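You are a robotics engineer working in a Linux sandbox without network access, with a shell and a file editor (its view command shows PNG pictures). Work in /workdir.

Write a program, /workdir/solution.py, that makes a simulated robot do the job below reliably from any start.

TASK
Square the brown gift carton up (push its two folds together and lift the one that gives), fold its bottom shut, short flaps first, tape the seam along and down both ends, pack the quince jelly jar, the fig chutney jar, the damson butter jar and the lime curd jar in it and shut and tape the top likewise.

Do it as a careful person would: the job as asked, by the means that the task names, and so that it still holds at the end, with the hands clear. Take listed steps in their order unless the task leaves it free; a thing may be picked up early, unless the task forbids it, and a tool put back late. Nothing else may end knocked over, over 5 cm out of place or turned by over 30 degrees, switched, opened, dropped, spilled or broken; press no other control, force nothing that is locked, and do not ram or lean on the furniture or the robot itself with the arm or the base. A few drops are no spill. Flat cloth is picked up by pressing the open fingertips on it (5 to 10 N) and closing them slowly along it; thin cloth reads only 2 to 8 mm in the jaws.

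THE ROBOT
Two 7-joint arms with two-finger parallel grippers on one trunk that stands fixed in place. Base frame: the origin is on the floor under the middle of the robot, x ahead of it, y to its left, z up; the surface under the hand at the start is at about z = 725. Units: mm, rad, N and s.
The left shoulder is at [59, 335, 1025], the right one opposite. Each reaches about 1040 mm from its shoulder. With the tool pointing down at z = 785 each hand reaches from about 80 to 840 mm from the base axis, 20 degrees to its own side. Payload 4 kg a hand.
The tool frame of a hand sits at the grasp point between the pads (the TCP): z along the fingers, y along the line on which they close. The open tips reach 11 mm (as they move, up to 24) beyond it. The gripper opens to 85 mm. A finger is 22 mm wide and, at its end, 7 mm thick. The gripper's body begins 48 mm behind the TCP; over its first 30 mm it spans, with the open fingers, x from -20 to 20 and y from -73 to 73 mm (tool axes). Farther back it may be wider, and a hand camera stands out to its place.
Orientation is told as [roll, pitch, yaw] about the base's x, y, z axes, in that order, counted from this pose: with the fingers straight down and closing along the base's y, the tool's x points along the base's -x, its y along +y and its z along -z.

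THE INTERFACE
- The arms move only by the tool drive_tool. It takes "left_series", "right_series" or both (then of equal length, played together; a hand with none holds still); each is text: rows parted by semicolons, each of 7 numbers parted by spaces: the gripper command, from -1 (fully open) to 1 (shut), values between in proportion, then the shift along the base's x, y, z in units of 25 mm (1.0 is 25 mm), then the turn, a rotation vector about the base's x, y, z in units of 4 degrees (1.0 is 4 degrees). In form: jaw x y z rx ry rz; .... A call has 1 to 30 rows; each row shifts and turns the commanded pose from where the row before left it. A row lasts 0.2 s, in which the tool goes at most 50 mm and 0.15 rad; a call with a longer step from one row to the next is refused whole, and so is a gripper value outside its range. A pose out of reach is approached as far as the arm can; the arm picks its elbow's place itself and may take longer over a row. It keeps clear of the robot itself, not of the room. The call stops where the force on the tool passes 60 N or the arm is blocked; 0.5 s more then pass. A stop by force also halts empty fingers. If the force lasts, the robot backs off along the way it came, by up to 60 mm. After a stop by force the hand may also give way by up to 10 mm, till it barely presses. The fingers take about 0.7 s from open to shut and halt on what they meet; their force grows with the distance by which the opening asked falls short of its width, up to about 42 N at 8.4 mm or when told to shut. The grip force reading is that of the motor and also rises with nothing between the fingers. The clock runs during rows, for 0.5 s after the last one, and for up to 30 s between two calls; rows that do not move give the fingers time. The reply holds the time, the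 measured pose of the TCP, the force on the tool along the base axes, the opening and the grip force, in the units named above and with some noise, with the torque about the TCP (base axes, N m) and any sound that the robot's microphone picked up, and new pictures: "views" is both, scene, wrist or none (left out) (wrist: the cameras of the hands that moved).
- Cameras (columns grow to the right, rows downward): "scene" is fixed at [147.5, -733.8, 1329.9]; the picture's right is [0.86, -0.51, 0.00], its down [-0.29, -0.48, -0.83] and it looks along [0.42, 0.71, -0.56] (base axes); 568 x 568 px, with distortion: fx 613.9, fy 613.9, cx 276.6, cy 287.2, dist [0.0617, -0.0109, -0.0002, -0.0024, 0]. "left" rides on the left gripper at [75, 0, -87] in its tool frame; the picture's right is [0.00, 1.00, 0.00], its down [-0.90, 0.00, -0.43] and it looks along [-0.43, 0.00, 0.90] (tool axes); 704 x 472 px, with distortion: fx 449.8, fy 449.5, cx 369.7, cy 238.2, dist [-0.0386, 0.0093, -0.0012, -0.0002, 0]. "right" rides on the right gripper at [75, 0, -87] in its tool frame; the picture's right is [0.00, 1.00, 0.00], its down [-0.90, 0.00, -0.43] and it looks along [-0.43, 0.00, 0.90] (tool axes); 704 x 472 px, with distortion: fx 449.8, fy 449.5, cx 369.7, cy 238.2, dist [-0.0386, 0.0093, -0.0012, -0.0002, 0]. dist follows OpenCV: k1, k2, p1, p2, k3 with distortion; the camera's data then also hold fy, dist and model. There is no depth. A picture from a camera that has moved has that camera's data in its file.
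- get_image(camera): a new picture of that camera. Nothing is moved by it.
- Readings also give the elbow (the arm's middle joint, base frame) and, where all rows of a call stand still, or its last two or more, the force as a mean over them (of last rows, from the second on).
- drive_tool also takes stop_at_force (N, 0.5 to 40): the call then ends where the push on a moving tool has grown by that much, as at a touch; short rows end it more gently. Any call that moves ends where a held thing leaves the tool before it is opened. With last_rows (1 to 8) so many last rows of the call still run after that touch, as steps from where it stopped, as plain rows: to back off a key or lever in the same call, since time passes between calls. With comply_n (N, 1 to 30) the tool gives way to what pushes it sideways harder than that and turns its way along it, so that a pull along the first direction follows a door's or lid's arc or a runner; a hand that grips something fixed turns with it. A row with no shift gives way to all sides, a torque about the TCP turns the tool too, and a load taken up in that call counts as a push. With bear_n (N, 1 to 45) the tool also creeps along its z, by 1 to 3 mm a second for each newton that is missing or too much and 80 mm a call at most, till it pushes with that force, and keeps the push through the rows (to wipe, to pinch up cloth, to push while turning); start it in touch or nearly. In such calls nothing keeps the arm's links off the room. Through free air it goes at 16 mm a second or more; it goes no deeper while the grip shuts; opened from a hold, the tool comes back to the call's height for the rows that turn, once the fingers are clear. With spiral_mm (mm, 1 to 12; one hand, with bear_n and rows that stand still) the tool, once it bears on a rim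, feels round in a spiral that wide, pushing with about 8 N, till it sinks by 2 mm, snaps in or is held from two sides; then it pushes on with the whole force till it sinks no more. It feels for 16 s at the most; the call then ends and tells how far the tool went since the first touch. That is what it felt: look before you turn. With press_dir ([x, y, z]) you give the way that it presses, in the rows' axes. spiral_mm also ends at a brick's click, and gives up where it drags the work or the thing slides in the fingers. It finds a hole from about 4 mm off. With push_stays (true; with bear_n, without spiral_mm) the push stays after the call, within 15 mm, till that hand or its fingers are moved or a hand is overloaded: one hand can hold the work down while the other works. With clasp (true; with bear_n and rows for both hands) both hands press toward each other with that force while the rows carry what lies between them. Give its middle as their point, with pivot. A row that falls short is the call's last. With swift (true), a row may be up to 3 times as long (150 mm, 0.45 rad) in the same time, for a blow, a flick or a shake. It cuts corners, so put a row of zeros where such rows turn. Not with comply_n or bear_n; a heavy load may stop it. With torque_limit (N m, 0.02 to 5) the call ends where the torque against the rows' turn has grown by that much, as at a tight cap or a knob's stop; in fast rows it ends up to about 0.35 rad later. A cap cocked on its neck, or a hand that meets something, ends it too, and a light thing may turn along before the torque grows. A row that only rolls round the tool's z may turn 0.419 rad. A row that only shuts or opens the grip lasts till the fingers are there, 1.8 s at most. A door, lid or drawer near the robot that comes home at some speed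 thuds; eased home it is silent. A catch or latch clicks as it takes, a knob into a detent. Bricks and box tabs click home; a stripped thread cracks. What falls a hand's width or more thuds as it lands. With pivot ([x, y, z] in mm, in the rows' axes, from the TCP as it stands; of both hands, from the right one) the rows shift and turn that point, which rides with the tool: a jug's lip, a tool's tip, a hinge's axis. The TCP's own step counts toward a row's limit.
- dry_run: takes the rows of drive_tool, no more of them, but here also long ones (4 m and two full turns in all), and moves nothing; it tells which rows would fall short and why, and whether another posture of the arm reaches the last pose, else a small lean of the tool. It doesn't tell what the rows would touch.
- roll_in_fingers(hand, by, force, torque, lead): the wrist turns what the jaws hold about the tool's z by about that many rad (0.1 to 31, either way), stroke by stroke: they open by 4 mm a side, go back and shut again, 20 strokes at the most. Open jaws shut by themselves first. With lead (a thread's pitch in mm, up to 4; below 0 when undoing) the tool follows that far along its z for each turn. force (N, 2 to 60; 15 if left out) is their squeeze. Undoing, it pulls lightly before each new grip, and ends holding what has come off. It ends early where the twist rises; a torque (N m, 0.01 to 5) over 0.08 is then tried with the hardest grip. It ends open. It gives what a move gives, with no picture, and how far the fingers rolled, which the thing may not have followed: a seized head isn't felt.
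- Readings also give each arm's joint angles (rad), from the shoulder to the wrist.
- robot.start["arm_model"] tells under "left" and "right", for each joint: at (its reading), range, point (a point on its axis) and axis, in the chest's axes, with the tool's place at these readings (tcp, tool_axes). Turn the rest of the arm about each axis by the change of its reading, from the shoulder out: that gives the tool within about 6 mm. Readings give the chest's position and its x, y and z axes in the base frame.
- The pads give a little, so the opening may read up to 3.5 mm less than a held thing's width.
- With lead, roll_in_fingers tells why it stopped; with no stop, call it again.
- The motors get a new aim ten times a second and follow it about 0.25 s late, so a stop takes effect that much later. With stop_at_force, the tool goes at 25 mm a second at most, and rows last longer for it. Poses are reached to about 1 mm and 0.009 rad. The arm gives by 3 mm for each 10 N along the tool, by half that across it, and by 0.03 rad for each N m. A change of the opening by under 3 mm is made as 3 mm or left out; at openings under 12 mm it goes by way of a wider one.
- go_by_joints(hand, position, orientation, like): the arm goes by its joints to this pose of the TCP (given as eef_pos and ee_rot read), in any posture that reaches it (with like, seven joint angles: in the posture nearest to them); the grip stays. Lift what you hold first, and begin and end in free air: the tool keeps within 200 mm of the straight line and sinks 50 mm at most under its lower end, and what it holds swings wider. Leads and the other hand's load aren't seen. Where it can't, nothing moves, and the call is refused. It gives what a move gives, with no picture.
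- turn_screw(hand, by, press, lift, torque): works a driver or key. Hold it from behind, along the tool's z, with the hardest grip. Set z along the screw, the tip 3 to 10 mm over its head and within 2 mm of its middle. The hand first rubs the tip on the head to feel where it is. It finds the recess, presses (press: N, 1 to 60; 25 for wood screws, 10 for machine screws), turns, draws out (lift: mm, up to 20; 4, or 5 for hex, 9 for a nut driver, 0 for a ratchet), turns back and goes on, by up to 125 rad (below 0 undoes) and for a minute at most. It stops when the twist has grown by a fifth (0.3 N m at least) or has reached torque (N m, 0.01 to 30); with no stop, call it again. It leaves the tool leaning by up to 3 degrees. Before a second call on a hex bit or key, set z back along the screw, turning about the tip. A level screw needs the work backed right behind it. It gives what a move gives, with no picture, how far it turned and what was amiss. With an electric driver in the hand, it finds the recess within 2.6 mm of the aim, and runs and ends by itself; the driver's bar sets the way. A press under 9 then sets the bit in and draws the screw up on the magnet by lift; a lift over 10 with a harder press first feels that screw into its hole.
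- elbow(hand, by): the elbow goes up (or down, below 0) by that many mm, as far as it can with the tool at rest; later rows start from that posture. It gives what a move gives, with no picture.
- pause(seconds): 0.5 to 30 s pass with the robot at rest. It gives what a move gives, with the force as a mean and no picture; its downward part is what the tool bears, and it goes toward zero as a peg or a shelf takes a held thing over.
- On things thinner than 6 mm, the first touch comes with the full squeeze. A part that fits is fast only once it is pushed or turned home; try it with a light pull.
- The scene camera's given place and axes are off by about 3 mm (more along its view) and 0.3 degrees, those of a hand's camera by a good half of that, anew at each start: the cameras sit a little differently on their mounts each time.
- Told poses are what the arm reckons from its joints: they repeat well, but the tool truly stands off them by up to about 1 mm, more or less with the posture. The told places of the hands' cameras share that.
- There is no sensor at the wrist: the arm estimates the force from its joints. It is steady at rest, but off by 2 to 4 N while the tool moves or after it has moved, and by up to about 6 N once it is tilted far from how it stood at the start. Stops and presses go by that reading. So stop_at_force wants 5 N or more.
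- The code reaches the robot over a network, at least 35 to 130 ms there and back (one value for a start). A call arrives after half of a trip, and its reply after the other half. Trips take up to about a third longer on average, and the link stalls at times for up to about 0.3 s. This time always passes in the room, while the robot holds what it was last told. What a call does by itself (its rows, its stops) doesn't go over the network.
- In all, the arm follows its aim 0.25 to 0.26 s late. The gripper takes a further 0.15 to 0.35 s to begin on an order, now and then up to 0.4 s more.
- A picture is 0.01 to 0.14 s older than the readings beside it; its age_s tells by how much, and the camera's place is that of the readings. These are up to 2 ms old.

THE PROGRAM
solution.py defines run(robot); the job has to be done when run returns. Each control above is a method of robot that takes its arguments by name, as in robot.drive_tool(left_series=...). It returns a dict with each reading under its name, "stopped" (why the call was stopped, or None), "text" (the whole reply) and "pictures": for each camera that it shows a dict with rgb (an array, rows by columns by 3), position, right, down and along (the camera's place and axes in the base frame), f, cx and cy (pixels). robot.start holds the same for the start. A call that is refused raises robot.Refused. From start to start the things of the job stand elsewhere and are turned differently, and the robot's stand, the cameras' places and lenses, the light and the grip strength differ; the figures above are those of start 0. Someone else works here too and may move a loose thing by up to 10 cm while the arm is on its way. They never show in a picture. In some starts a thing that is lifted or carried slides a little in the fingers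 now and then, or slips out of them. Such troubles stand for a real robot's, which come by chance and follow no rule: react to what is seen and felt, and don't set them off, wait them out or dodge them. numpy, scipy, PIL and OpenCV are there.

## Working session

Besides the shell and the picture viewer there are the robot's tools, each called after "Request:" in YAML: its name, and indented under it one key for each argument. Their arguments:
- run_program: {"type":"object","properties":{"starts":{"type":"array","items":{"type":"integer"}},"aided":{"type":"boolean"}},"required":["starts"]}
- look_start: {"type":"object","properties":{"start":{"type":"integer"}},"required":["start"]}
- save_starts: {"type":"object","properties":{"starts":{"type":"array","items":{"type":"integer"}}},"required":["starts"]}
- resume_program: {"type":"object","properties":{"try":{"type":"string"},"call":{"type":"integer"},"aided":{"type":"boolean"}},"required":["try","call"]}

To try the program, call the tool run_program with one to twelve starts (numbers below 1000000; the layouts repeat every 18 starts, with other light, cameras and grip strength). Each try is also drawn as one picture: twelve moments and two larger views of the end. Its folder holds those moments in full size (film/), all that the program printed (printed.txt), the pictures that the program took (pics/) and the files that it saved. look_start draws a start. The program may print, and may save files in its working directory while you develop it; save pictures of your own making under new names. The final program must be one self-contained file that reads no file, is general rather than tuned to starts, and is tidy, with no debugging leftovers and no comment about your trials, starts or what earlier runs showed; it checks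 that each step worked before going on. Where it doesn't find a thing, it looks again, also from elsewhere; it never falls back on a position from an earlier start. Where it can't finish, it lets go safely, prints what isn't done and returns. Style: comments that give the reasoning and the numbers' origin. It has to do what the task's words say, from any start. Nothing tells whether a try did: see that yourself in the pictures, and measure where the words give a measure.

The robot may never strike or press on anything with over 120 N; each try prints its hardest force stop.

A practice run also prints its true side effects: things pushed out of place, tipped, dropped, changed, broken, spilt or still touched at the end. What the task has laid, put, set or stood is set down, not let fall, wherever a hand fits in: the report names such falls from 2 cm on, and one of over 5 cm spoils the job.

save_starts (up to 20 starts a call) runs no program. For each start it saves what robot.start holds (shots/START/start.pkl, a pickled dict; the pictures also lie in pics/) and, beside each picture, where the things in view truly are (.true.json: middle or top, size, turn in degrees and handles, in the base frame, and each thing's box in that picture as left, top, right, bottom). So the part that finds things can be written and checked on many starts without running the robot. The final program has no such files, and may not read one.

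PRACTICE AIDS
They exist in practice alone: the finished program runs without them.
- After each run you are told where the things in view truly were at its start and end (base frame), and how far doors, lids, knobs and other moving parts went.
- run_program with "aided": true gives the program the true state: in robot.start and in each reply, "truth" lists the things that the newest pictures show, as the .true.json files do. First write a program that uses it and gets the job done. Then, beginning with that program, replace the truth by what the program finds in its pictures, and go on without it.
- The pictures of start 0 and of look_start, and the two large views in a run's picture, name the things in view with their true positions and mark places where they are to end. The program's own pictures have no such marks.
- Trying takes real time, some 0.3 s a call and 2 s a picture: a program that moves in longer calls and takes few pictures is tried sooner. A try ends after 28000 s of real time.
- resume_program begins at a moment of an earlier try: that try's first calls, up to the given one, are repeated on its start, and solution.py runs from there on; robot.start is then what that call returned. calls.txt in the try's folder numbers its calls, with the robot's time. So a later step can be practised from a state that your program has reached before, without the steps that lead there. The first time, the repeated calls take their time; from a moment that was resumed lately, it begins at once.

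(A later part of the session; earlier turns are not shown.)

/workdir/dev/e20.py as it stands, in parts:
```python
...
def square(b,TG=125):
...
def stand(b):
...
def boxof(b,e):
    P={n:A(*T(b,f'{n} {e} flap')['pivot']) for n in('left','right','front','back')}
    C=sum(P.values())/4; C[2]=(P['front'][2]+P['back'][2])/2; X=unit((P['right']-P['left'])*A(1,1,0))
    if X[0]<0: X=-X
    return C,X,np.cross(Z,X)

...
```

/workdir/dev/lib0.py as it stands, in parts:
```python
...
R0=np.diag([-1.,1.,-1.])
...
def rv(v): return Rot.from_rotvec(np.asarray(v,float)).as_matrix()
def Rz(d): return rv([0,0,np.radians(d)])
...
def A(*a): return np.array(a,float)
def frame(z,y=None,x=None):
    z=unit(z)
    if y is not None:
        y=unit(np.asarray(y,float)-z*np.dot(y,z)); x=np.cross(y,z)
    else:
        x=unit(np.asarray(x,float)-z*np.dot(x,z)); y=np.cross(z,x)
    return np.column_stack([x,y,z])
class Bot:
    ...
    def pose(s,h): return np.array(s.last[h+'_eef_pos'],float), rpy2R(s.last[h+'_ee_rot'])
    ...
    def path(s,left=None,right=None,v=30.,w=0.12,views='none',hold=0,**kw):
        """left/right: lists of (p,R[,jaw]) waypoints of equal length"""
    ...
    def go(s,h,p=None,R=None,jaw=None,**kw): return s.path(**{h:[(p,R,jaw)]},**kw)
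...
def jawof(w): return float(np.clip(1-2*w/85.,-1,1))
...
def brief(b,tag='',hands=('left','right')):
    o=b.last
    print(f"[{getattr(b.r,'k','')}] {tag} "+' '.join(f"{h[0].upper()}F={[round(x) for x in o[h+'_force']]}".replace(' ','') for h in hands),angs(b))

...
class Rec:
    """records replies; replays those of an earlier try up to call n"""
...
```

View /workdir/tmp/a.png

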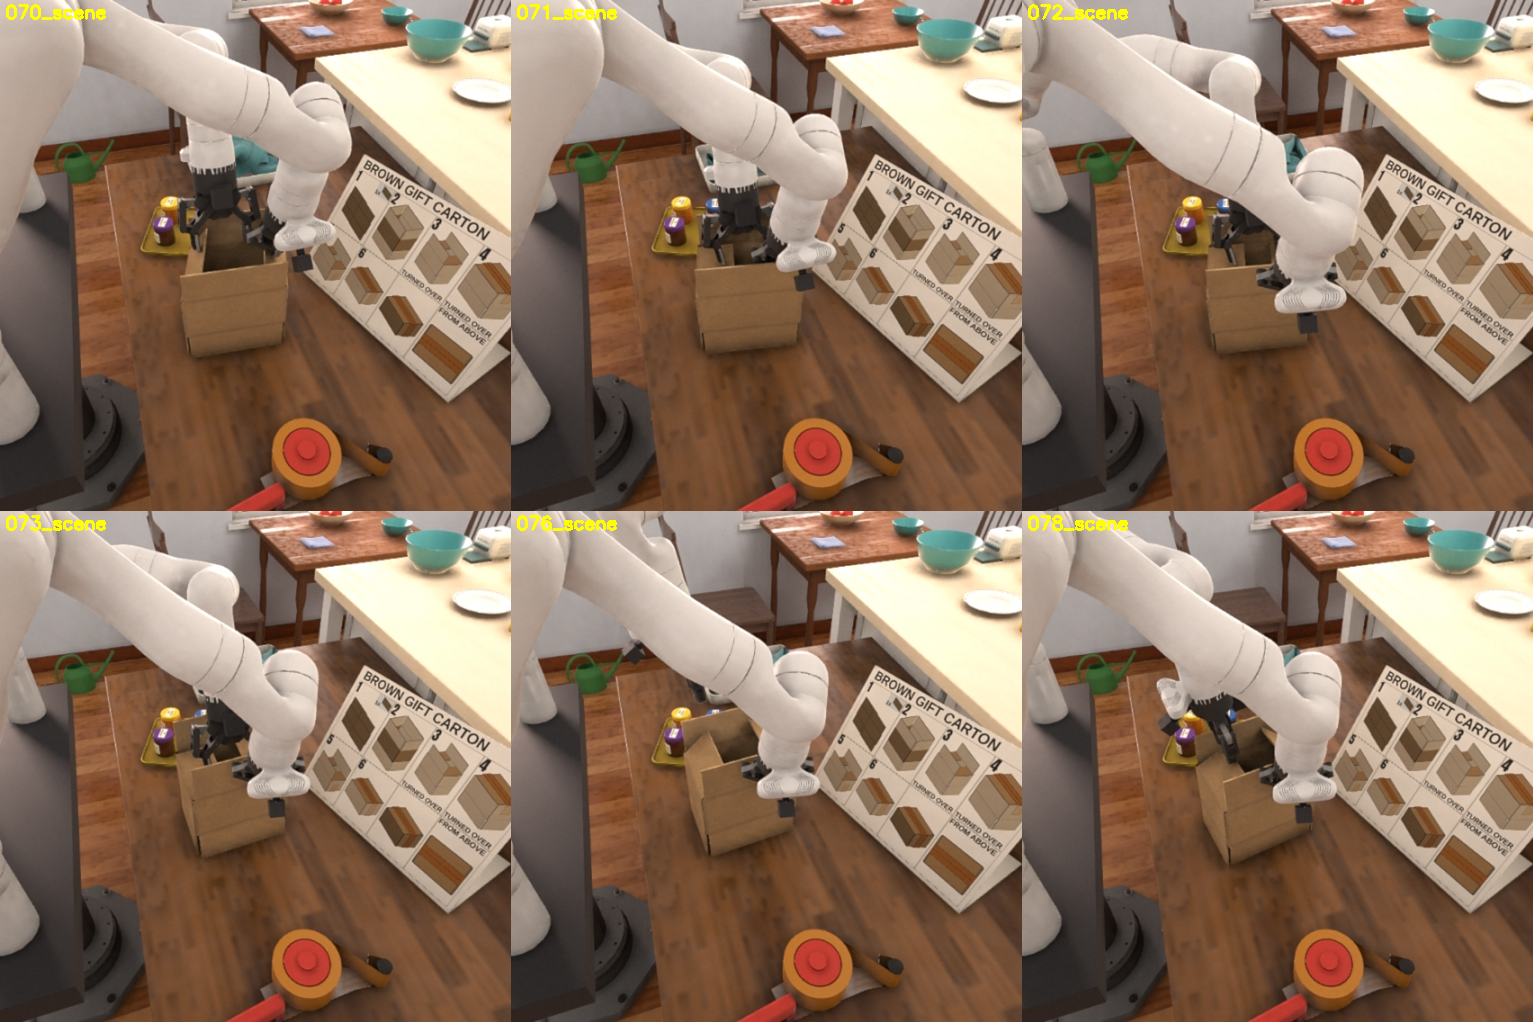

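```bash
cd /workdir; ls; ls dev; cat dev/lib0.py
```

```text
dev
pics
runs
shots
solution.py
start0
tmp
e1.py
e10.py
e11.py
e12.py
e13.py
e14.py
e15.py
e16.py
e17.py
e18.py
e19.py
e2.py
e20.py
e3.py
e4.py
e5.py
e6.py
e7.py
e8.py
e9.py
kin0.py
lib0.py
mont.py
rd.py
t1.py
t2.py
vis0.py
import numpy as np, cv2, time, json, pickle
from scipy.spatial.transform import Rotation as Rot
R0=np.diag([-1.,1.,-1.])
def rpy2R(r): return Rot.from_euler('xyz',r).as_matrix()@R0
def R2rpy(R): return Rot.from_matrix(R@R0).as_euler('xyz')
def rv(v): return Rot.from_rotvec(np.asarray(v,float)).as_matrix()
def Rz(d): return rv([0,0,np.radians(d)])
def Ry(d): return rv([0,np.radians(d),0])
def Rx(d): return rv([np.radians(d),0,0])
def unit(v): v=np.asarray(v,float); return v/np.linalg.norm(v)
def A(*a): return np.array(a,float)
def frame(z,y=None,x=None):
    z=unit(z)
    if y is not None:
        y=unit(np.asarray(y,float)-z*np.dot(y,z)); x=np.cross(y,z)
    else:
        x=unit(np.asarray(x,float)-z*np.dot(x,z)); y=np.cross(z,x)
    return np.column_stack([x,y,z])
class Bot:
    def __init__(s,robot):
        s.r=robot; s.last=robot.start; s.jaw={h:(-1. if robot.start[h+'_grip_width']>80 else 1.) for h in('left','right')}; s.truth={}
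        s.take(robot.start); s.n=0; s.cmd={h:s.pose(h) for h in('left','right')}
    def take(s,o):
        if 'left_eef_pos' in o: s.last=o
        for l in o.get('text','').split('\n'):
            if l and not l.startswith(('clock','left_','right_','chest','left joints allow','right joints allow','pictures','truth','taken')): print('   #',l[:260])
        for t in o.get('truth') or []: s.truth[t['name']]=t
        return o
    def pose(s,h): return np.array(s.last[h+'_eef_pos'],float), rpy2R(s.last[h+'_ee_rot'])
    def show(s,tag='',hands=('left','right')):
        o=s.last
        for h in hands:
            print(f"{tag} t={o['clock']} {h} p={o[h+'_eef_pos']} r={o[h+'_ee_rot']} F={o[h+'_force']} T={o[h+'_wrist_torque']} w={o[h+'_grip_width']} gf={o[h+'_grip_force']} q={o[h+'_joint angles']} stop={o['stopped']}")
    def path(s,left=None,right=None,v=30.,w=0.12,views='none',hold=0,**kw):
        """left/right: lists of (p,R[,jaw]) waypoints of equal length"""
        W={h:l for h,l in(('left',left),('right',right)) if l is not None}
        cur={h:s.cmd[h] for h in W}; rows={h:[] for h in W}
        for i in range(len(next(iter(W.values())))):
            n=1; d={}
            for h in W:
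                p,R=W[h][i][:2]
                if p is None: p=cur[h][0]
                if R is None: R=cur[h][1]
                if len(W[h][i])>2 and W[h][i][2] is not None: s.jaw[h]=W[h][i][2]
                dp=np.asarray(p,float)-cur[h][0]; dr=Rot.from_matrix(R@cur[h][1].T).as_rotvec()
                d[h]=(dp,dr); cur[h]=(np.asarray(p,float),R)
                n=max(n,int(np.ceil(np.linalg.norm(dp)/v-1e-6)),int(np.ceil(np.linalg.norm(dr)/w-1e-6)))
            for h in W:
                rows[h]+=[[s.jaw[h],*(d[h][0]/n/25),*(np.degrees(d[h][1])/n/4)]]*n
        for h in W: rows[h]+=[[s.jaw[h],0,0,0,0,0,0]]*hold
        N=len(next(iter(rows.values())))
        for k in range(0,N,30):
            a={h+'_series':';'.join(' '.join(f'{x:.4f}' for x in r) for r in rows[h][k:k+30]) for h in W}
            o=s.take(s.r.drive_tool(views=views if k+30>=N else 'none',**a,**kw))
            if o['stopped']: break
        for h in W: s.cmd[h]=s.pose(h) if o['stopped'] or kw.get('bear_n') else cur[h]
        if not o['stopped'] and not kw.get('bear_n'):
            for h in W:
                e=np.linalg.norm(s.pose(h)[0]-cur[h][0])
                if e>20: raise RuntimeError(f'{h} short by {e:.0f}')
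        return o
    def go(s,h,p=None,R=None,jaw=None,**kw): return s.path(**{h:[(p,R,jaw)]},**kw)
    def grip(s,h,jaw,**kw): return s.go(h,jaw=jaw,hold=kw.pop('hold',3),**kw)
    def joints(s,h,p,R,like=None):
        a=dict(hand=h,position=[float(x) for x in p],orientation=[float(x) for x in R2rpy(R)])
        if like is not None: a['like']=[float(x) for x in like]
        o=s.take(s.r.go_by_joints(**a)); s.cmd[h]=s.pose(h); return o
    def pic(s,c):
        o=s.take(s.r.get_image(camera=c)); return o['pictures'][c]
def jawof(w): return float(np.clip(1-2*w/85.,-1,1))
P_='brown gift carton'
def angs(b):
    T=b.truth; s=''
    c=T.get(P_)
    if c: s+=f"c={[int(x) for x in c['centre']]} yaw={c['yaw']:.0f} tilt={c['tilt']} "
    for n in('left wall','back wall'):
        if P_+' '+n in T: s+=f"{n[0].upper()}W={T[P_+' '+n]['now']:.0f} "
    for e in('bottom','top'):
        K=[f'{P_} {n} {e} flap' for n in('left','right','front','back')]
        if any(abs(T[k]['now'])>1 for k in K if k in T): s+=e[0]+':'+','.join(f"{T[k]['now']:.0f}" if k in T else '?' for k in K)+' '
    return s
def brief(b,tag='',hands=('left','right')):
    o=b.last
    print(f"[{getattr(b.r,'k','')}] {tag} "+' '.join(f"{h[0].upper()}F={[round(x) for x in o[h+'_force']]}".replace(' ','') for h in hands),angs(b))

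Z=A(0,0,1)
def cframe(b):
    c=b.truth[P_]; a=np.radians(c['yaw']); u=A(np.cos(a),np.sin(a),0); v=A(-np.sin(a),np.cos(a),0)
    return A(*c['centre'][:2],725),u,v

import builtins,os
class Rec:
    """records replies; replays those of an earlier try up to call n"""
    def __init__(s,robot,src=None,n=0):
        s.r=robot; s.Refused=robot.Refused; s.k=0; s.n=n; s.old=[]
        if src:
            with open(f'/workdir/runs/{src}/rec.pkl','rb') as f:
                try:
                    while True: s.old.append(pickle.load(f))
                except EOFError: pass
        s.f=open('rec.pkl','wb'); s.start=s.old[0][2] if src else robot.start
        pickle.dump(('start',None,s.start),s.f); s.p=builtins.print
        if n: builtins.print=lambda *a,**k:None
    def __getattr__(s,name):
        def call(**kw):
            s.k+=1
            if s.k<=s.n:
                nm,a,o=s.old[s.k]
                if nm!=name or a!=kw: s.p('REPLAY MISMATCH',s.k,nm,name)
                if s.k==s.n: builtins.print=s.p
            else:
                try: o=getattr(s.r,name)(**kw)
                except s.r.Refused as e: o=('refused',str(e))
            pickle.dump((name,kw,o),s.f); s.f.flush()
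            if isinstance(o,tuple): raise s.r.Refused(o[1])
            return o
        return call
def gunR(al,heading=180):
    d=Rz(heading)@A(1,0,0); x=-d*np.cos(np.radians(al))-Z*np.sin(np.radians(al)); y=-d*np.sin(np.radians(al))+Z*np.cos(np.radians(al))
    return np.column_stack([x,y,np.cross(x,y)])
GRASP=A(-42,-18,0); ROLLER=A(141.3,-51,0)
def gunpose(c,al,heading=180):
    G=gunR(al,heading); return (np.asarray(c,float)+G@(GRASP-ROLLER),G@R0)
def gbrief(b,tag):
    o=b.last; p,R=b.pose('right'); g=b.truth['red tape gun']; G=R@R0
    pc=p+G@(-GRASP)
    print(f"[{b.r.k}] {tag} t={o['clock']} roller={np.round(p+G@(ROLLER-GRASP),1).tolist()} F={o['right_force']} T={o['right_wrist_torque']} w={o['right_grip_width']} LF={o['left_force']} gunerr={np.round(G.T@(A(*g['centre'])-pc)).tolist()}")
```

```bash
cd /workdir; cat dev/e20.py; cat dev/e7.py
```

```text
def T(b,n): return b.truth[P_+' '+n]
def dump(b,e):
    for n in('left','right','front','back'):
        t=T(b,f'{n} {e} flap'); print('   ',n,t['pivot'],t['axis'],t['centre'],t['now'])
def square(b,TG=125):
    O,u,v=cframe(b)
    def PLp(pt,lean=10):
        R=rv(v*np.radians(-lean))@frame(-Z,x=u); return (pt-R@A(11,0,24),R,1)
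    def PRp(pt,lean=10):
        R=rv(v*np.radians(lean))@frame(-Z,x=-u); return (pt-R@A(11,0,24),R,1)
    def edge(h,x=11): p,R=b.pose(h); return p+R@A(x,0,24)
    a=O+u*-95; c=O+u*235; L0=6
    b.path(left=[PLp(a-u*6+Z*100,L0),PLp(a-u*6+Z*8,L0)],right=[PRp(c+u*6+Z*100,L0),PRp(c+u*6+Z*8,L0)]); brief(b,'down')
    b.path(left=[PLp(a-u*6+Z*0.5,L0)],right=[PRp(c+u*6+Z*0.5,L0)],v=3,hold=2); brief(b,'touch')
    zl,zr=edge('left',-11)[2],edge('right',-11)[2]
    a[2]=zl+3.5; c[2]=zr+5.4; da=np.zeros(3); dc=np.zeros(3)
    for k in range(3):
        b.path(left=[PLp(a-u*3+da,L0)],right=[PRp(c+u*3+dc,L0)],hold=1)
        ea,ec=a[2]-edge('left')[2],c[2]-edge('right')[2]
        if max(abs(ea),abs(ec))<0.4: break
        da[2]+=0.7*ea; dc[2]+=0.7*ec
    s=6
    b.path(left=[PLp(a+u*s+da,L0)],right=[PRp(c-u*s+dc,L0)],v=2,hold=2); brief(b,'push')
    b.path(left=[PLp(a+u*s+Z*20,L0)],right=[PRp(c-u*s,L0)],v=3,hold=2); brief(b,'lift')
    for s in (12,16,20):
        b.path(left=[PLp(a+u*s+Z*(20+(s-12)*3),L0)],right=[PRp(c-u*s+Z*(s-12)*2,L0)],v=3,hold=2); brief(b,f'more{s}')
    B0=O+u*95
    def both(th,psi,lift,ll,lr,sq):
        B=B0+Z*lift; e=lambda d:u*np.cos(np.radians(d))+Z*np.sin(np.radians(d))
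        pa=B+190*e(psi+180-th)+u*sq; pc=B+140*e(psi)-u*sq
        pa[2]=max(pa[2],zl+1.5+22*np.sin(np.radians(ll)))
        return PLp(pa,ll),PRp(pc,lr)
    cur=None
    def to(*t):
        nonlocal cur
        S=[both(*t)] if cur is None else [both(*(cur+(A(*t)-cur)*k)) for k in np.linspace(0,1,5)[1:]]; cur=A(*t)
        b.path(left=[s[0] for s in S],right=[s[1] for s in S],v=8,hold=1); brief(b,f'to {t[:2]}')
    to(40,21,4,12,12,9); to(60,33,4,18,18,2); to(90,53,4,25,25,-2); to(110,66,4,35,35,-2); to(TG,78,4,40,40,-2)
    to(100,75,4,32,32,-2); to(80,72,4,28,22,-2); to(60,58,4,25,15,-2); to(45,45,4,25,15,-8)
    b.path(left=[(b.cmd['left'][0]-u*25+Z*20,None),(b.cmd['left'][0]-u*30+Z*220,None)],right=[(b.cmd['right'][0]+u*20+Z*30,None),(b.cmd['right'][0]+u*60+Z*200,None)],views='scene'); brief(b,'free')
    b.go('right',A(480,-480,1050),R0,views='scene')
def stand(b):
    t=T(b,'back bottom flap'); H=A(*t['pivot']); v=unit((H-A(*t['centre']))*A(1,1,0)); u=np.cross(v,Z); print(H,v)
    z=Rz(-45)@v; R=frame(z,x=-v)
    p=H-v*45+u*10+Z*1.75
    b.go('left',A(430,-200,1000),R,jawof(60)); b.go('left',p-v*65+Z*80,R); brief(b,'pre')
    b.go('left',p-v*65,R)
    b.go('left',p,v=15,views='scene'); brief(b,'at')
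    b.grip('left',1); brief(b,'pinch'); b.show('pinch',['left'])
    G0=np.column_stack([Z,-u,-v]); Rr=G0.T@R; pr=G0.T@(p-H)
    hinge=A(500,-160,725+167)
    b.go('left',p+Z*90); brief(b,'lift')
    b.go('left',hinge+A(30,-70,0)+pr+Z*50,Rr); brief(b,'up')
    H0=hinge+A(30,-70,50)
    def front(th):
        t=np.radians(th); return H0+A(-140*np.sin(t)-3.5,140*np.cos(t)-60,45)
    RR=frame(A(0,0.5,-0.866),x=A(0,1,0))
    b.pic('scene'); dump(b,'bottom'); print(front(60))
    b.go('right',front(60)-RR[:,2]*80,RR,jawof(55)); b.go('right',front(60),v=15); b.grip('right',1); brief(b,'R pinch'); b.show('',['right'])
    for th in (90,120,140,155,165):
        t0={90:60,120:90,140:120,155:140,165:155}[th]
        b.path(right=[(front(t),None) for t in np.linspace(t0,th,4)[1:]],v=15,hold=1); brief(b,f'shear {th}')
    b.pic('scene')
    b.path(right=[(front(t),None) for t in np.linspace(165,92,8)[1:]],v=15,hold=1); brief(b,f'back')
    b.grip('right',jawof(40)); b.go('right',front(92)-RR[:,2]*80,views='scene'); brief(b,'R off'); b.go('right',A(480,-480,1100),R0)
    Rr=Rz(90)@Rr; pr=Rz(90)@pr
    b.go('left',hinge+pr+Z*30,Rr,views='scene',hold=2); brief(b,'turned'); b.show('',['left'])
    b.go('left',hinge+pr,Rr,v=8,views='scene',hold=2); brief(b,'down'); dump(b,'bottom')
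    b.grip('left',jawof(40)); b.go('left',b.cmd['left'][0]-Rr[:,2]*60+Z*30,views='scene'); brief(b,'L off'); dump(b,'bottom')

def boxof(b,e):
    P={n:A(*T(b,f'{n} {e} flap')['pivot']) for n in('left','right','front','back')}
    C=sum(P.values())/4; C[2]=(P['front'][2]+P['back'][2])/2; X=unit((P['right']-P['left'])*A(1,1,0))
    if X[0]<0: X=-X
    return C,X,np.cross(Z,X)

def close(b,e='bottom'):
    C,X,Y=boxof(b,e); print(C,X)
    rad=np.radians
    RL=rv(X*rad(-15))@frame(-Z,x=Y); RR=rv(X*rad(22))@frame(-Z,x=-Y)
    def arc(phi,r): f=rad(phi); return r*np.sin(f)-1.75*np.cos(f), r*np.cos(f)+1.75*np.sin(f)
    def nearL(phi,up=0):
        a,h=arc(phi,54.5); e=C+X*(-97+a+42.5)+Z*(h-4+up)+Y*32
        return (e-RL@A(11,0,11),RL,-1)
    def farR(phi,up=0):
        a,h=arc(phi,50); e=C+X*(97-a+7)+Z*(h-4+up)-Y*30
        return (e-RR@A(11,0,24),RR,1)
    b.path(left=[(A(430,-50,1080),Rz(200)@R0,-1),(None,Rz(270)@R0),nearL(-20,up=60)],right=[(None,Rz(-90)@R0,1),(None,Rz(-180)@R0),farR(-20,up=60)])
    b.path(left=[nearL(-20)],right=[farR(-20)]); brief(b,'ready')
    for FL,FR in(([0,15,30,45],[0,15,32,50]),([55,65,75,85,92],[65,80,92,96,96])):
        b.path(left=[nearL(f) for f in FL],right=[farR(f) for f in FR],v=12,views='scene'); brief(b,'short')
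    C,X,Y=boxof(b,e); print(C,X)
    RR=rv(X*rad(28))@frame(-Z,x=-Y)
    def rightR(phi,up=0,x=45):
        a,h=arc(phi,55); e=C+X*x+Y*(-72+a)+Z*(h+up)
        p=e-RR@A(-11,0,24); low=(p+RR@A(11,0,24))[2]-C[2]
        if phi>55: p=p+Z*max(0,arc(phi,55-20)[1]+up-low)
        return (p,RR,1)
    p=b.cmd['right'][0]
    b.path(right=[(p-RR[:,2]*115,RR),rightR(-25,up=50),rightR(-25)],views='scene'); brief(b,'R out')
    b.path(right=[rightR(f) for f in (0,15,30,45,60,70,80,86,91)],v=12,views='scene'); brief(b,'R long')
    C,X,Y=boxof(b,e); print(C,X)
    RL2=rv(Y*rad(-10))@frame(-Z,x=-X); W=50
    def leftL(phi,up=0):
        a,h=arc(phi,72-W/2); e=C-X*55+Y*(72-a-W/2)+Z*(h+up)
        return (e-RL2@A(11,0,20),RL2,jawof(W))
    p=b.cmd['left'][0]
    b.path(left=[(p-RL[:,2]*110,RL),(p+Z*130+Y*110-X*50,Rz(180)@R0,jawof(W)),(None,Rz(90)@R0),(None,RL2)],views='scene'); brief(b,'L out')
    b.path(left=[leftL(-30,up=70),leftL(-30)]); brief(b,'L ready')
    b.path(left=[leftL(f) for f in (0,15,30,45,60,70,80,84)],v=12,views='scene'); brief(b,'L long')
    b.go('left',b.cmd['left'][0]-Z*15,stop_at_force=10); brief(b,'L press'); print(b.pose('left')[0]-leftL(90)[0])
    b.go('right',b.cmd['right'][0]-RR[:,2]*100,views='scene'); brief(b,'R off')
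    b.path(right=[(A(500,-450,1050),Rz(-180)@R0),(None,Rz(-90)@R0),(None,R0)],views='both')
def run(robot):
    b=Bot(Rec(robot,'023_start17',45)); square(b); stand(b); close(b)
def run(robot):
    b=Bot(Rec(robot)); t0=time.time()
    O,u,v=cframe(b); g=b.truth['red tape gun']; G0=Rz(g['yaw']); pg=A(*g['centre'])+G0@GRASP
    RL=Rx(-45)@Rz(90)@R0; tip=A(450,-200,733+9); pl=tip-RL@A(0,0,24)
    b.path(right=[(pg+Z*100,G0@R0,jawof(50)),(pg,G0@R0)],left=[(pl+Z*150,RL,1),(pl+Z*10,RL)]); gbrief(b,'at')
    b.grip('right',1); gbrief(b,'grip')
    b.go('left',pl-Z*10,stop_at_force=10); gbrief(b,'left down')
    b.go('right',pg+Z*200,hold=3,views='scene'); gbrief(b,'lifted')
    y=-300
    b.go('right',*gunpose([540,y,800],45),hold=3,views='scene'); gbrief(b,'over')
    b.go('right',*gunpose([540,y,756],45),hold=3); gbrief(b,'near'); b.pic('left')
    for z in (748,745,742):
        b.go('right',*gunpose([540,y,z],45),hold=3); gbrief(b,f'z{z}')
    for x in (520,490,460):
        b.go('right',*gunpose([x,y,742],45),v=8); gbrief(b,f'x{x}')
    b.pic('left'); b.pic('scene')
    b.go('right',*gunpose([440,y,770],45),v=8); gbrief(b,f'up')
    b.pic('left'); b.pic('scene')
    b.go('right',*gunpose([400,y,800],45),v=8); gbrief(b,f'up')
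    b.pic('left'); b.pic('scene')
    print(b.truth.keys())
    print(time.time()-t0)
```

```bash
cd /workdir; ls tmp | head -100; ls runs; ls runs/026_start17 runs/026_start17/film runs/026_start17/pics; cat runs/026_start17/printed.txt | tail -40
```

```text
a.png
m.png
m2.png
sc0.png
sc1.png
sc2.png
002_start1
003_start3
004_start17
005_start17
006_start17
007_start17
008_start17
009_start17
010_start17
011_start15
012_start15
013_start17
014_start17
015_start17
016_start17
017_start17
018_start17
019_start17
020_start17
021_start17
022_start17
023_start17
024_start17
025_start17
026_start17
runs/026_start17:
calls.txt
film
film.png
pics
printed.txt
rec.pkl
solution.py

runs/026_start17/film:
00_91s.png
01_93s.png
02_100s.png
03_106s.png
04_108s.png
05_110s.png
06_110s.png
07_113s.png
08_120s.png
09_123s.png
10_128s.png
11_128s.png

runs/026_start17/pics:
065_scene.json
065_scene.png
070_scene.json
070_scene.png
071_scene.json
071_scene.png
072_scene.json
072_scene.png
073_scene.json
073_scene.png
076_scene.json
076_scene.png
078_scene.json
078_scene.png
[45] L off LF=[2,0,-2] RF=[1,0,0] c=[488, -303, 844] yaw=0 tilt=90 LW=84 BW=96 b:-0,-7,1,-1 t:-1,-0,1,-0 
    left [398.0, -232.0, 888.0] [0.11, 0.99, 0.0] [398.0, -232.0, 924.0] -0.0
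    right [592.0, -232.0, 888.0] [-0.11, -0.99, 0.0] [596.0, -232.0, 924.0] -7.0
    front [488.0, -303.0, 892.0] [-1.0, 0.0, 0.0] [488.0, -303.0, 928.0] 0.8
    back [503.0, -160.0, 892.0] [1.0, 0.0, 0.0] [503.0, -160.0, 928.0] -0.8
[ 495.25 -231.75  892.  ] [1. 0. 0.]
[48] ready LF=[0,0,0] RF=[0,0,2] c=[488, -303, 844] yaw=0 tilt=90 LW=84 BW=96 b:-0,-7,1,-1 t:-1,-0,1,-0 
[49] short LF=[-3,0,5] RF=[4,1,6] c=[475, -301, 844] yaw=-6 tilt=90 LW=78 BW=102 b:33,37,-5,-6 t:-1,-0,1,0 
[50] short LF=[1,3,6] RF=[2,-1,6] c=[482, -298, 844] yaw=-10 tilt=90 LW=87 BW=93 b:86,95,-1,-4 t:-1,-0,1,-0 
[ 498. -228.  892.] [ 0.98436347 -0.17614925  0.        ]
[51] R out LF=[1,2,6] RF=[0,2,1] c=[482, -299, 844] yaw=-10 tilt=90 LW=87 BW=93 b:85,88,-1,-4 t:-1,-0,1,-1 
[52] R long LF=[0,3,6] RF=[1,-4,5] c=[500, -259, 844] yaw=5 tilt=90 LW=87 BW=93 b:86,86,4,-4 t:-1,-0,-3,5 
[ 497.5 -187.5  892. ] [0.9969934  0.07748653 0.        ]
[54] L out LF=[0,0,0] RF=[1,0,2] c=[498, -254, 844] yaw=6 tilt=90 LW=87 BW=93 b:48,48,1,-4 t:-1,-0,-1,5 
[55] L ready LF=[2,1,1] RF=[0,1,1] c=[498, -254, 844] yaw=6 tilt=90 LW=87 BW=93 b:52,48,1,-4 t:-1,-0,-1,2 
Traceback (most recent call last):
  File "solution.py", line 242, in run
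    b=Bot(Rec(robot,'023_start17',45)); square(b); stand(b); close(b)
                                                             ~~~~~^^^
  File "solution.py", line 237, in close
    b.path(left=[leftL(f) for f in (0,15,30,45,60,70,80,84)],v=12,views='scene'); brief(b,'L long')
    ~~~~~~^^^^^^^^^^^^^^^^^^^^^^^^^^^^^^^^^^^^^^^^^^^^^^^^^^^^^^^^^^^^^^^^^^^^^^
  File "solution.py", line 60, in path
    if e>20: raise RuntimeError(f'{h} short by {e:.0f}')
             ^^^^^^^^^^^^^^^^^^^^^^^^^^^^^^^^^^^^^^^^^^^
RuntimeError: left short by 23
```

View /workdir/start0/pics/000_scene.png

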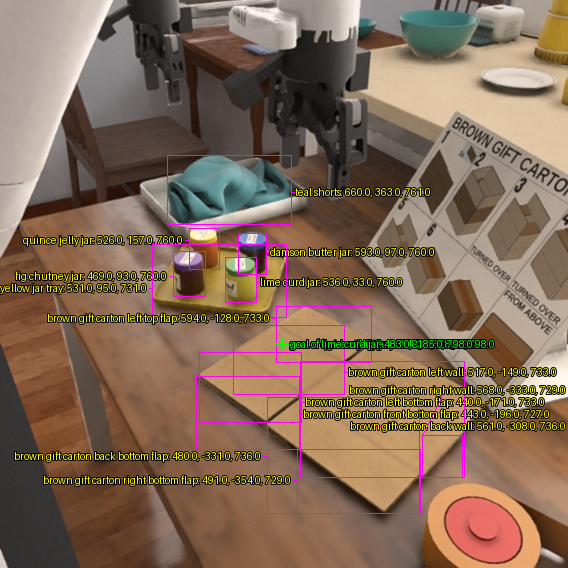

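```bash
cd /workdir/dev; cat > lib1.py <<'EOF'

# ---- hand clearance (dev) ----
def hand_boxes(w):
    tz=24-13*w/85.; B=[]
    for s in(1,-1):
        B.append(((0,s*(w/2+4),tz-10),(11,4,10))); B.append(((0,s*(w/2+9),tz-30),(11,9,10)))
    B.append(((0,0,-30),(20,min(73,w/2+45),15))); B.append(((0,0,-67),(20,63+10*w/85.,23)))
    B.append(((82,0,-100),(20,20,20))); B.append(((57,0,-155),(28,45,15))); B.append(((-50,0,-137),(12,20,23)))
    return [(A(*c),A(*h)) for c,h in B]
_g=np.array([(i,j,k) for i in(-1,-.5,0,.5,1) for j in(-1,-.5,0,.5,1) for k in(-1,0,1)],float)
def hand_pts(w):
    P=[c+_g*h for c,h in hand_boxes(w)]
    a=np.radians(np.arange(0,360,20))
    for z in np.arange(-78,-340,-20): P.append(np.column_stack([44*np.cos(a),44*np.sin(a),np.full(len(a),z)]))
    return np.vstack(P)
def hand_sd(P,w):
    d=[]
    for c,h in hand_boxes(w):
        q=np.abs(P-c)-h; d.append(np.linalg.norm(np.maximum(q,0),axis=1)+np.minimum(q.max(1),0))
    q=np.column_stack([np.hypot(P[:,0],P[:,1])-44,np.abs(P[:,2]+209)-131]); d.append(np.linalg.norm(np.maximum(q,0),axis=1)+np.minimum(q.max(1),0))
    return np.min(d,axis=0)
def clearance(a,wa,b,wb):
    f=lambda a,wa,b,wb:hand_sd((hand_pts(wa)@a[1].T+a[0]-b[0])@b[1],wb).min()
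    return min(f(a,wa,b,wb),f(b,wb,a,wa))
_path=Bot.path
def path2(s,left=None,right=None,**kw):
    cur={h:(*s.cmd[h],s.jaw[h]) for h in('left','right')}; m=1e9; W=dict(left=left,right=right)
    for i in range(len(left or right)):
        nx=dict(cur)
        for h in W:
            if W[h]:
                t=tuple(W[h][i])+(None,); nx[h]=tuple(cur[h][k] if t[k] is None else t[k] for k in range(3))
        for f in np.linspace(0,1,7)[1:]:
            q=[]
            for h in W:
                q+=[(cur[h][0]+(np.asarray(nx[h][0])-cur[h][0])*f,rv(Rot.from_matrix(nx[h][1]@cur[h][1].T).as_rotvec()*f)@cur[h][1]),(1-nx[h][2])*42.5]
            m=min(m,clearance(*q))
        cur=nx
    if m<12: print(f'   clearance {m:.0f}')
    return _path(s,left=left,right=right,**kw)
Bot.path=path2
rad=np.radians
EOF
python - <<'EOF'
s=open('/workdir/dev/e20.py').read()
open('/workdir/dev/p1.py','w').write(s[:s.index('def close(')])
EOF
cat > e21.py <<'EOF'
def arc(phi,r): f=rad(phi); return r*np.sin(f)-1.75*np.cos(f), r*np.cos(f)+1.75*np.sin(f)
def close(b,e='bottom'):
    C,X,Y=boxof(b,e); print(C,X)
    def short(s,phi,r,up=0):
        R=rv(Y*rad(10*s))@frame(-Z,x=X*s); a,h=arc(phi,r); ed=C+X*s*(97-a)+Z*(h-4+up)
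        return (ed-R@A(-11 if phi<=80 else 11,0,24)+(X*s*22 if phi>80 else 0)+(Z*22*np.sin(rad(phi-90)) if phi>80 else 0),R,1)
    b.path(left=[(A(430,-50,1080),R0,1),short(-1,-20,62,up=60)],right=[(None,Rz(-90)@R0,1),(None,Rz(-179)@R0)])
    b.path(right=[short(1,-20,62,up=60)])
    b.path(left=[short(-1,-20,62)],right=[short(1,-20,62)]); brief(b,'ready')
    for S in([(0,62),(15,60),(30,58),(45,56)],[(60,54),(75,52),(90,51),(105,50)]):
        b.path(left=[short(-1,*f) for f in S],right=[short(1,*f) for f in S],v=12,views='scene'); brief(b,'short')
    b.r.pause(seconds=6)
    S=[(80,52),(60,56),(40,62,10),(40,62,70)]
    b.path(left=[short(-1,*f) for f in S],right=[short(1,*f) for f in S],v=15,views='scene'); brief(b,'short off')
    C,X,Y=boxof(b,e); print(C,X)
    RL=rv(X*rad(-15))@frame(-Z,x=Y); RR=rv(X*rad(28))@frame(-Z,x=-Y)
    def hold(up): return (C+Y*32+Z*(up-4)-RL@A(11,0,11),RL,-1)
    def rightR(phi,r,up=0,x=25):
        a,h=arc(phi,r); ed=C+X*x+Y*(-72+a)+Z*(h+up)
        p=ed-RR@A(-11,0,24); low=(p+RR@A(11,0,24))[2]-C[2]
        if phi>55: p=p+Z*max(0,arc(phi,r-20)[1]+up-low)
        return (p,RR,1)
    b.path(right=[(C+X*60-Y*170+Z*150,None),rightR(-25,62,up=60),rightR(-25,62)])
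    b.path(left=[(C-X*30+Y*50+Z*150,Rz(90)@R0,-1),(None,Rz(180)@R0),hold(110),hold(60)])
    b.path(left=[hold(-8)],v=10,views='scene'); brief(b,'L holds')
    for S in([(0,64),(15,61),(30,58)],[(45,56),(60,55),(70,55),(80,55),(86,55),(91,55)]):
        b.path(right=[rightR(*f) for f in S],v=8,views='scene'); brief(b,'R long')
    C,X,Y=boxof(b,e); print(C,X)
    RL2=rv(Y*rad(-10))@frame(-Z,x=-X); W=50
    def leftL(phi,up=0):
        a,h=arc(phi,72-W/2); e=C-X*55+Y*(72-a-W/2)+Z*(h+up)
        return (e-RL2@A(11,0,20),RL2,jawof(W))
    p=b.cmd['left'][0]
    b.path(left=[(p-RL[:,2]*110,RL),(p+Z*130+Y*130-X*60,Rz(180)@R0,jawof(W)),(None,Rz(90)@R0),(None,RL2)],views='scene'); brief(b,'L out')
    b.path(left=[leftL(-30,up=70),leftL(-30)]); brief(b,'L ready')
    b.path(left=[leftL(f) for f in (0,15,30,45,60,70,80,84)],v=12,views='scene'); brief(b,'L long')
    b.go('left',b.cmd['left'][0]-Z*15,stop_at_force=10); brief(b,'L press'); print(b.pose('left')[0]-leftL(90)[0])
    b.go('right',b.cmd['right'][0]-RR[:,2]*100,views='scene'); brief(b,'R off')
    b.path(right=[(A(500,-450,1050),Rz(-180)@R0),(None,Rz(-90)@R0),(None,R0)],views='both')
def run(robot):
    b=Bot(Rec(robot,'023_start17',45)); square(b); stand(b); close(b)
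EOF
cat lib0.py lib1.py p1.py e21.py > ../solution.py
```

```text
(no output)
```

Request:
resume_program:
  try: "023_start17"
  call: 45
  aided: true

```text
start 17: the program crashed; ended at 120 s after 8 calls; force stops 0; side effects: none; picture: runs/027_start17/film.png
truly, at the start (base frame, mm): brown gift carton middle [478.0, -160.0, 727.0], turned -97.0 degrees; quince jelly jar middle [424.0, 155.0, 760.0], turned -123.0 degrees; brown gift carton inside top [436.0, -154.0, 798.0], turned -97.0 degrees; fig chutney jar middle [393.0, 75.0, 760.0], turned -114.0 degrees; damson butter jar middle [508.0, 123.0, 760.0], turned -105.0 degrees; lime curd jar middle [476.0, 42.0, 760.0], turned -96.0 degrees; yellow jar tray middle [450.0, 99.0, 731.0], turned -111.0 degrees; brown gift carton back wall middle [460.0, -298.0, 736.0], turned to 178.0 degrees (shut 90.0, open 0.0); brown gift carton left wall middle [481.0, -135.0, 733.0], turned to 2.0 degrees (shut 90.0, open 0.0); brown gift carton left top flap middle [560.0, -145.0, 733.0], turned to 0.0 degrees (shut 90.0, open 0.0); brown gift carton back top flap middle [543.0, -309.0, 736.0], turned to 0.0 degrees (shut 90.0, open 0.0); brown gift carton front top flap middle [561.0, -171.0, 727.0], turned to 0.0 degrees (shut 90.0, open 0.0); brown gift carton right wall middle [457.0, -324.0, 729.0], turned to 2.0 degrees (shut 90.0, open 0.0); brown gift carton right top flap middle [536.0, -334.0, 729.0], turned to -0.0 degrees (shut 90.0, open 0.0); brown gift carton left bottom flap middle [402.0, -124.0, 733.0], turned to 0.0 degrees (shut 90.0, open 0.0); brown gift carton back bottom flap middle [377.0, -288.0, 736.0], turned to 0.0 degrees (shut 90.0, open 0.0)
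truly, at the end (base frame, mm): brown gift carton middle [488.0, -302.0, 844.0], turned -1.0 degrees; quince jelly jar middle [424.0, 155.0, 760.0], turned -123.0 degrees; brown gift carton inside top [490.0, -230.0, 886.0], turned -1.0 degrees; fig chutney jar middle [393.0, 75.0, 760.0], turned -114.0 degrees; damson butter jar middle [508.0, 123.0, 760.0], turned -105.0 degrees; lime curd jar middle [476.0, 42.0, 760.0], turned -96.0 degrees; brown gift carton left bottom flap middle [425.0, -230.0, 909.0], turned to 53.6 degrees (shut 90.0, open 0.0); brown gift carton right bottom flap middle [559.0, -230.0, 906.0], turned to 59.4 degrees (shut 90.0, open 0.0); brown gift carton front bottom flap middle [488.0, -303.0, 928.0], turned to -1.5 degrees (shut 90.0, open 0.0); brown gift carton back bottom flap middle [498.0, -156.0, 928.0], turned to -3.7 degrees (shut 90.0, open 0.0); brown gift carton left wall middle [396.0, -228.0, 844.0], turned to 87.2 degrees (shut 90.0, open 0.0); brown gift carton right wall middle [590.0, -232.0, 844.0], turned to 87.2 degrees (shut 90.0, open 0.0); brown gift carton back wall middle [498.0, -159.0, 844.0], turned to 92.8 degrees (shut 90.0, open 0.0); brown gift carton left top flap middle [395.0, -228.0, 764.0], turned to -1.0 degrees (shut 90.0, open 0.0); brown gift carton right top flap middle [590.0, -232.0, 764.0], turned to -0.0 degrees (shut 90.0, open 0.0); brown gift carton front top flap middle [488.0, -302.0, 760.0], turned to 0.6 degrees (shut 90.0, open 0.0)
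truly, parts that move: brown gift carton back wall turns from 90 (shut) to 0 (open) degrees: 178 at the start, 92.7 to 178 on the way, 92.8 at the end; brown gift carton left wall turns from 90 (shut) to 0 (open) degrees: 2 at the start, 2 to 87.3 on the way, 87.2 at the end; brown gift carton left top flap turns from 90 (shut) to 0 (open) degrees: 0 at the start, -1 to 0 on the way, -1 at the end; brown gift carton back top flap turns from 90 (shut) to 0 (open) degrees: 0 at the start, 0 to 0.8 on the way, 0.8 at the end; brown gift carton front top flap turns from 90 (shut) to 0 (open) degrees: 0 at the start, 0 to 1.4 on the way, 0.6 at the end; brown gift carton right wall turns from 90 (shut) to 0 (open) degrees: 2 at the start, 2 to 87.3 on the way, 87.2 at the end; brown gift carton right top flap turns from 90 (shut) to 0 (open) degrees: -0 at the start, -0 to -0 on the way, -0 at the end; brown gift carton left bottom flap turns from 90 (shut) to 0 (open) degrees: 0 at the start, 0 to 92.7 on the way, 53.6 at the end
[45] L off LF=[2,0,-2] RF=[1,0,0] c=[488, -303, 844] yaw=0 tilt=90 LW=84 BW=96 b:-0,-7,1,-1 t:-1,-0,1,-0 
    left [398.0, -232.0, 888.0] [0.11, 0.99, 0.0] [398.0, -232.0, 924.0] -0.0
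    right [592.0, -232.0, 888.0] [-0.11, -0.99, 0.0] [596.0, -232.0, 924.0] -7.0
    front [488.0, -303.0, 892.0] [-1.0, 0.0, 0.0] [488.0, -303.0, 928.0] 0.8
    back [503.0, -160.0, 892.0] [1.0, 0.0, 0.0] [503.0, -160.0, 928.0] -0.8
[ 495.25 -231.75  892.  ] [1. 0. 0.]
[49] ready LF=[2,0,2] RF=[1,1,0] c=[488, -303, 844] yaw=0 tilt=90 LW=84 BW=96 b:-0,-7,1,-1 t:-1,-0,1,-0 
[50] short LF=[-2,-1,6] RF=[4,1,5] c=[485, -303, 844] yaw=0 tilt=90 LW=84 BW=96 b:42,40,-2,-2 t:-1,-0,1,0 
[51] short LF=[5,2,5] RF=[-1,1,7] c=[488, -302, 844] yaw=-1 tilt=90 LW=87 BW=93 b:92,102,-2,-4 
   # left hand out of reach, approached as far as the arm can: row 9 (row 9: the arm would meet the other arm; short by 14.0 mm and 0.0 rad)
Traceback (most recent call last):
  File "solution.py", line 286, in run
    b=Bot(Rec(robot,'023_start17',45)); square(b); stand(b); close(b)
                                                             ~~~~~^^^
  File "solution.py", line 259, in close
    b.path(left=[short(-1,*f) for f in S],right=[short(1,*f) for f in S],v=15,views='scene'); brief(b,'short off')
    ~~~~~~^^^^^^^^^^^^^^^^^^^^^^^^^^^^^^^^^^^^^^^^^^^^^^^^^^^^^^^^^^^^^^^^^^^^^^^^^^^^^^^^^^
  File "solution.py", line 167, in path2
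    return _path(s,left=left,right=right,**kw)
  File "solution.py", line 60, in path
    if e>20: raise RuntimeError(f'{h} short by {e:.0f}')
             ^^^^^^^^^^^^^^^^^^^^^^^^^^^^^^^^^^^^^^^^^^^
RuntimeError: left short by 31
```

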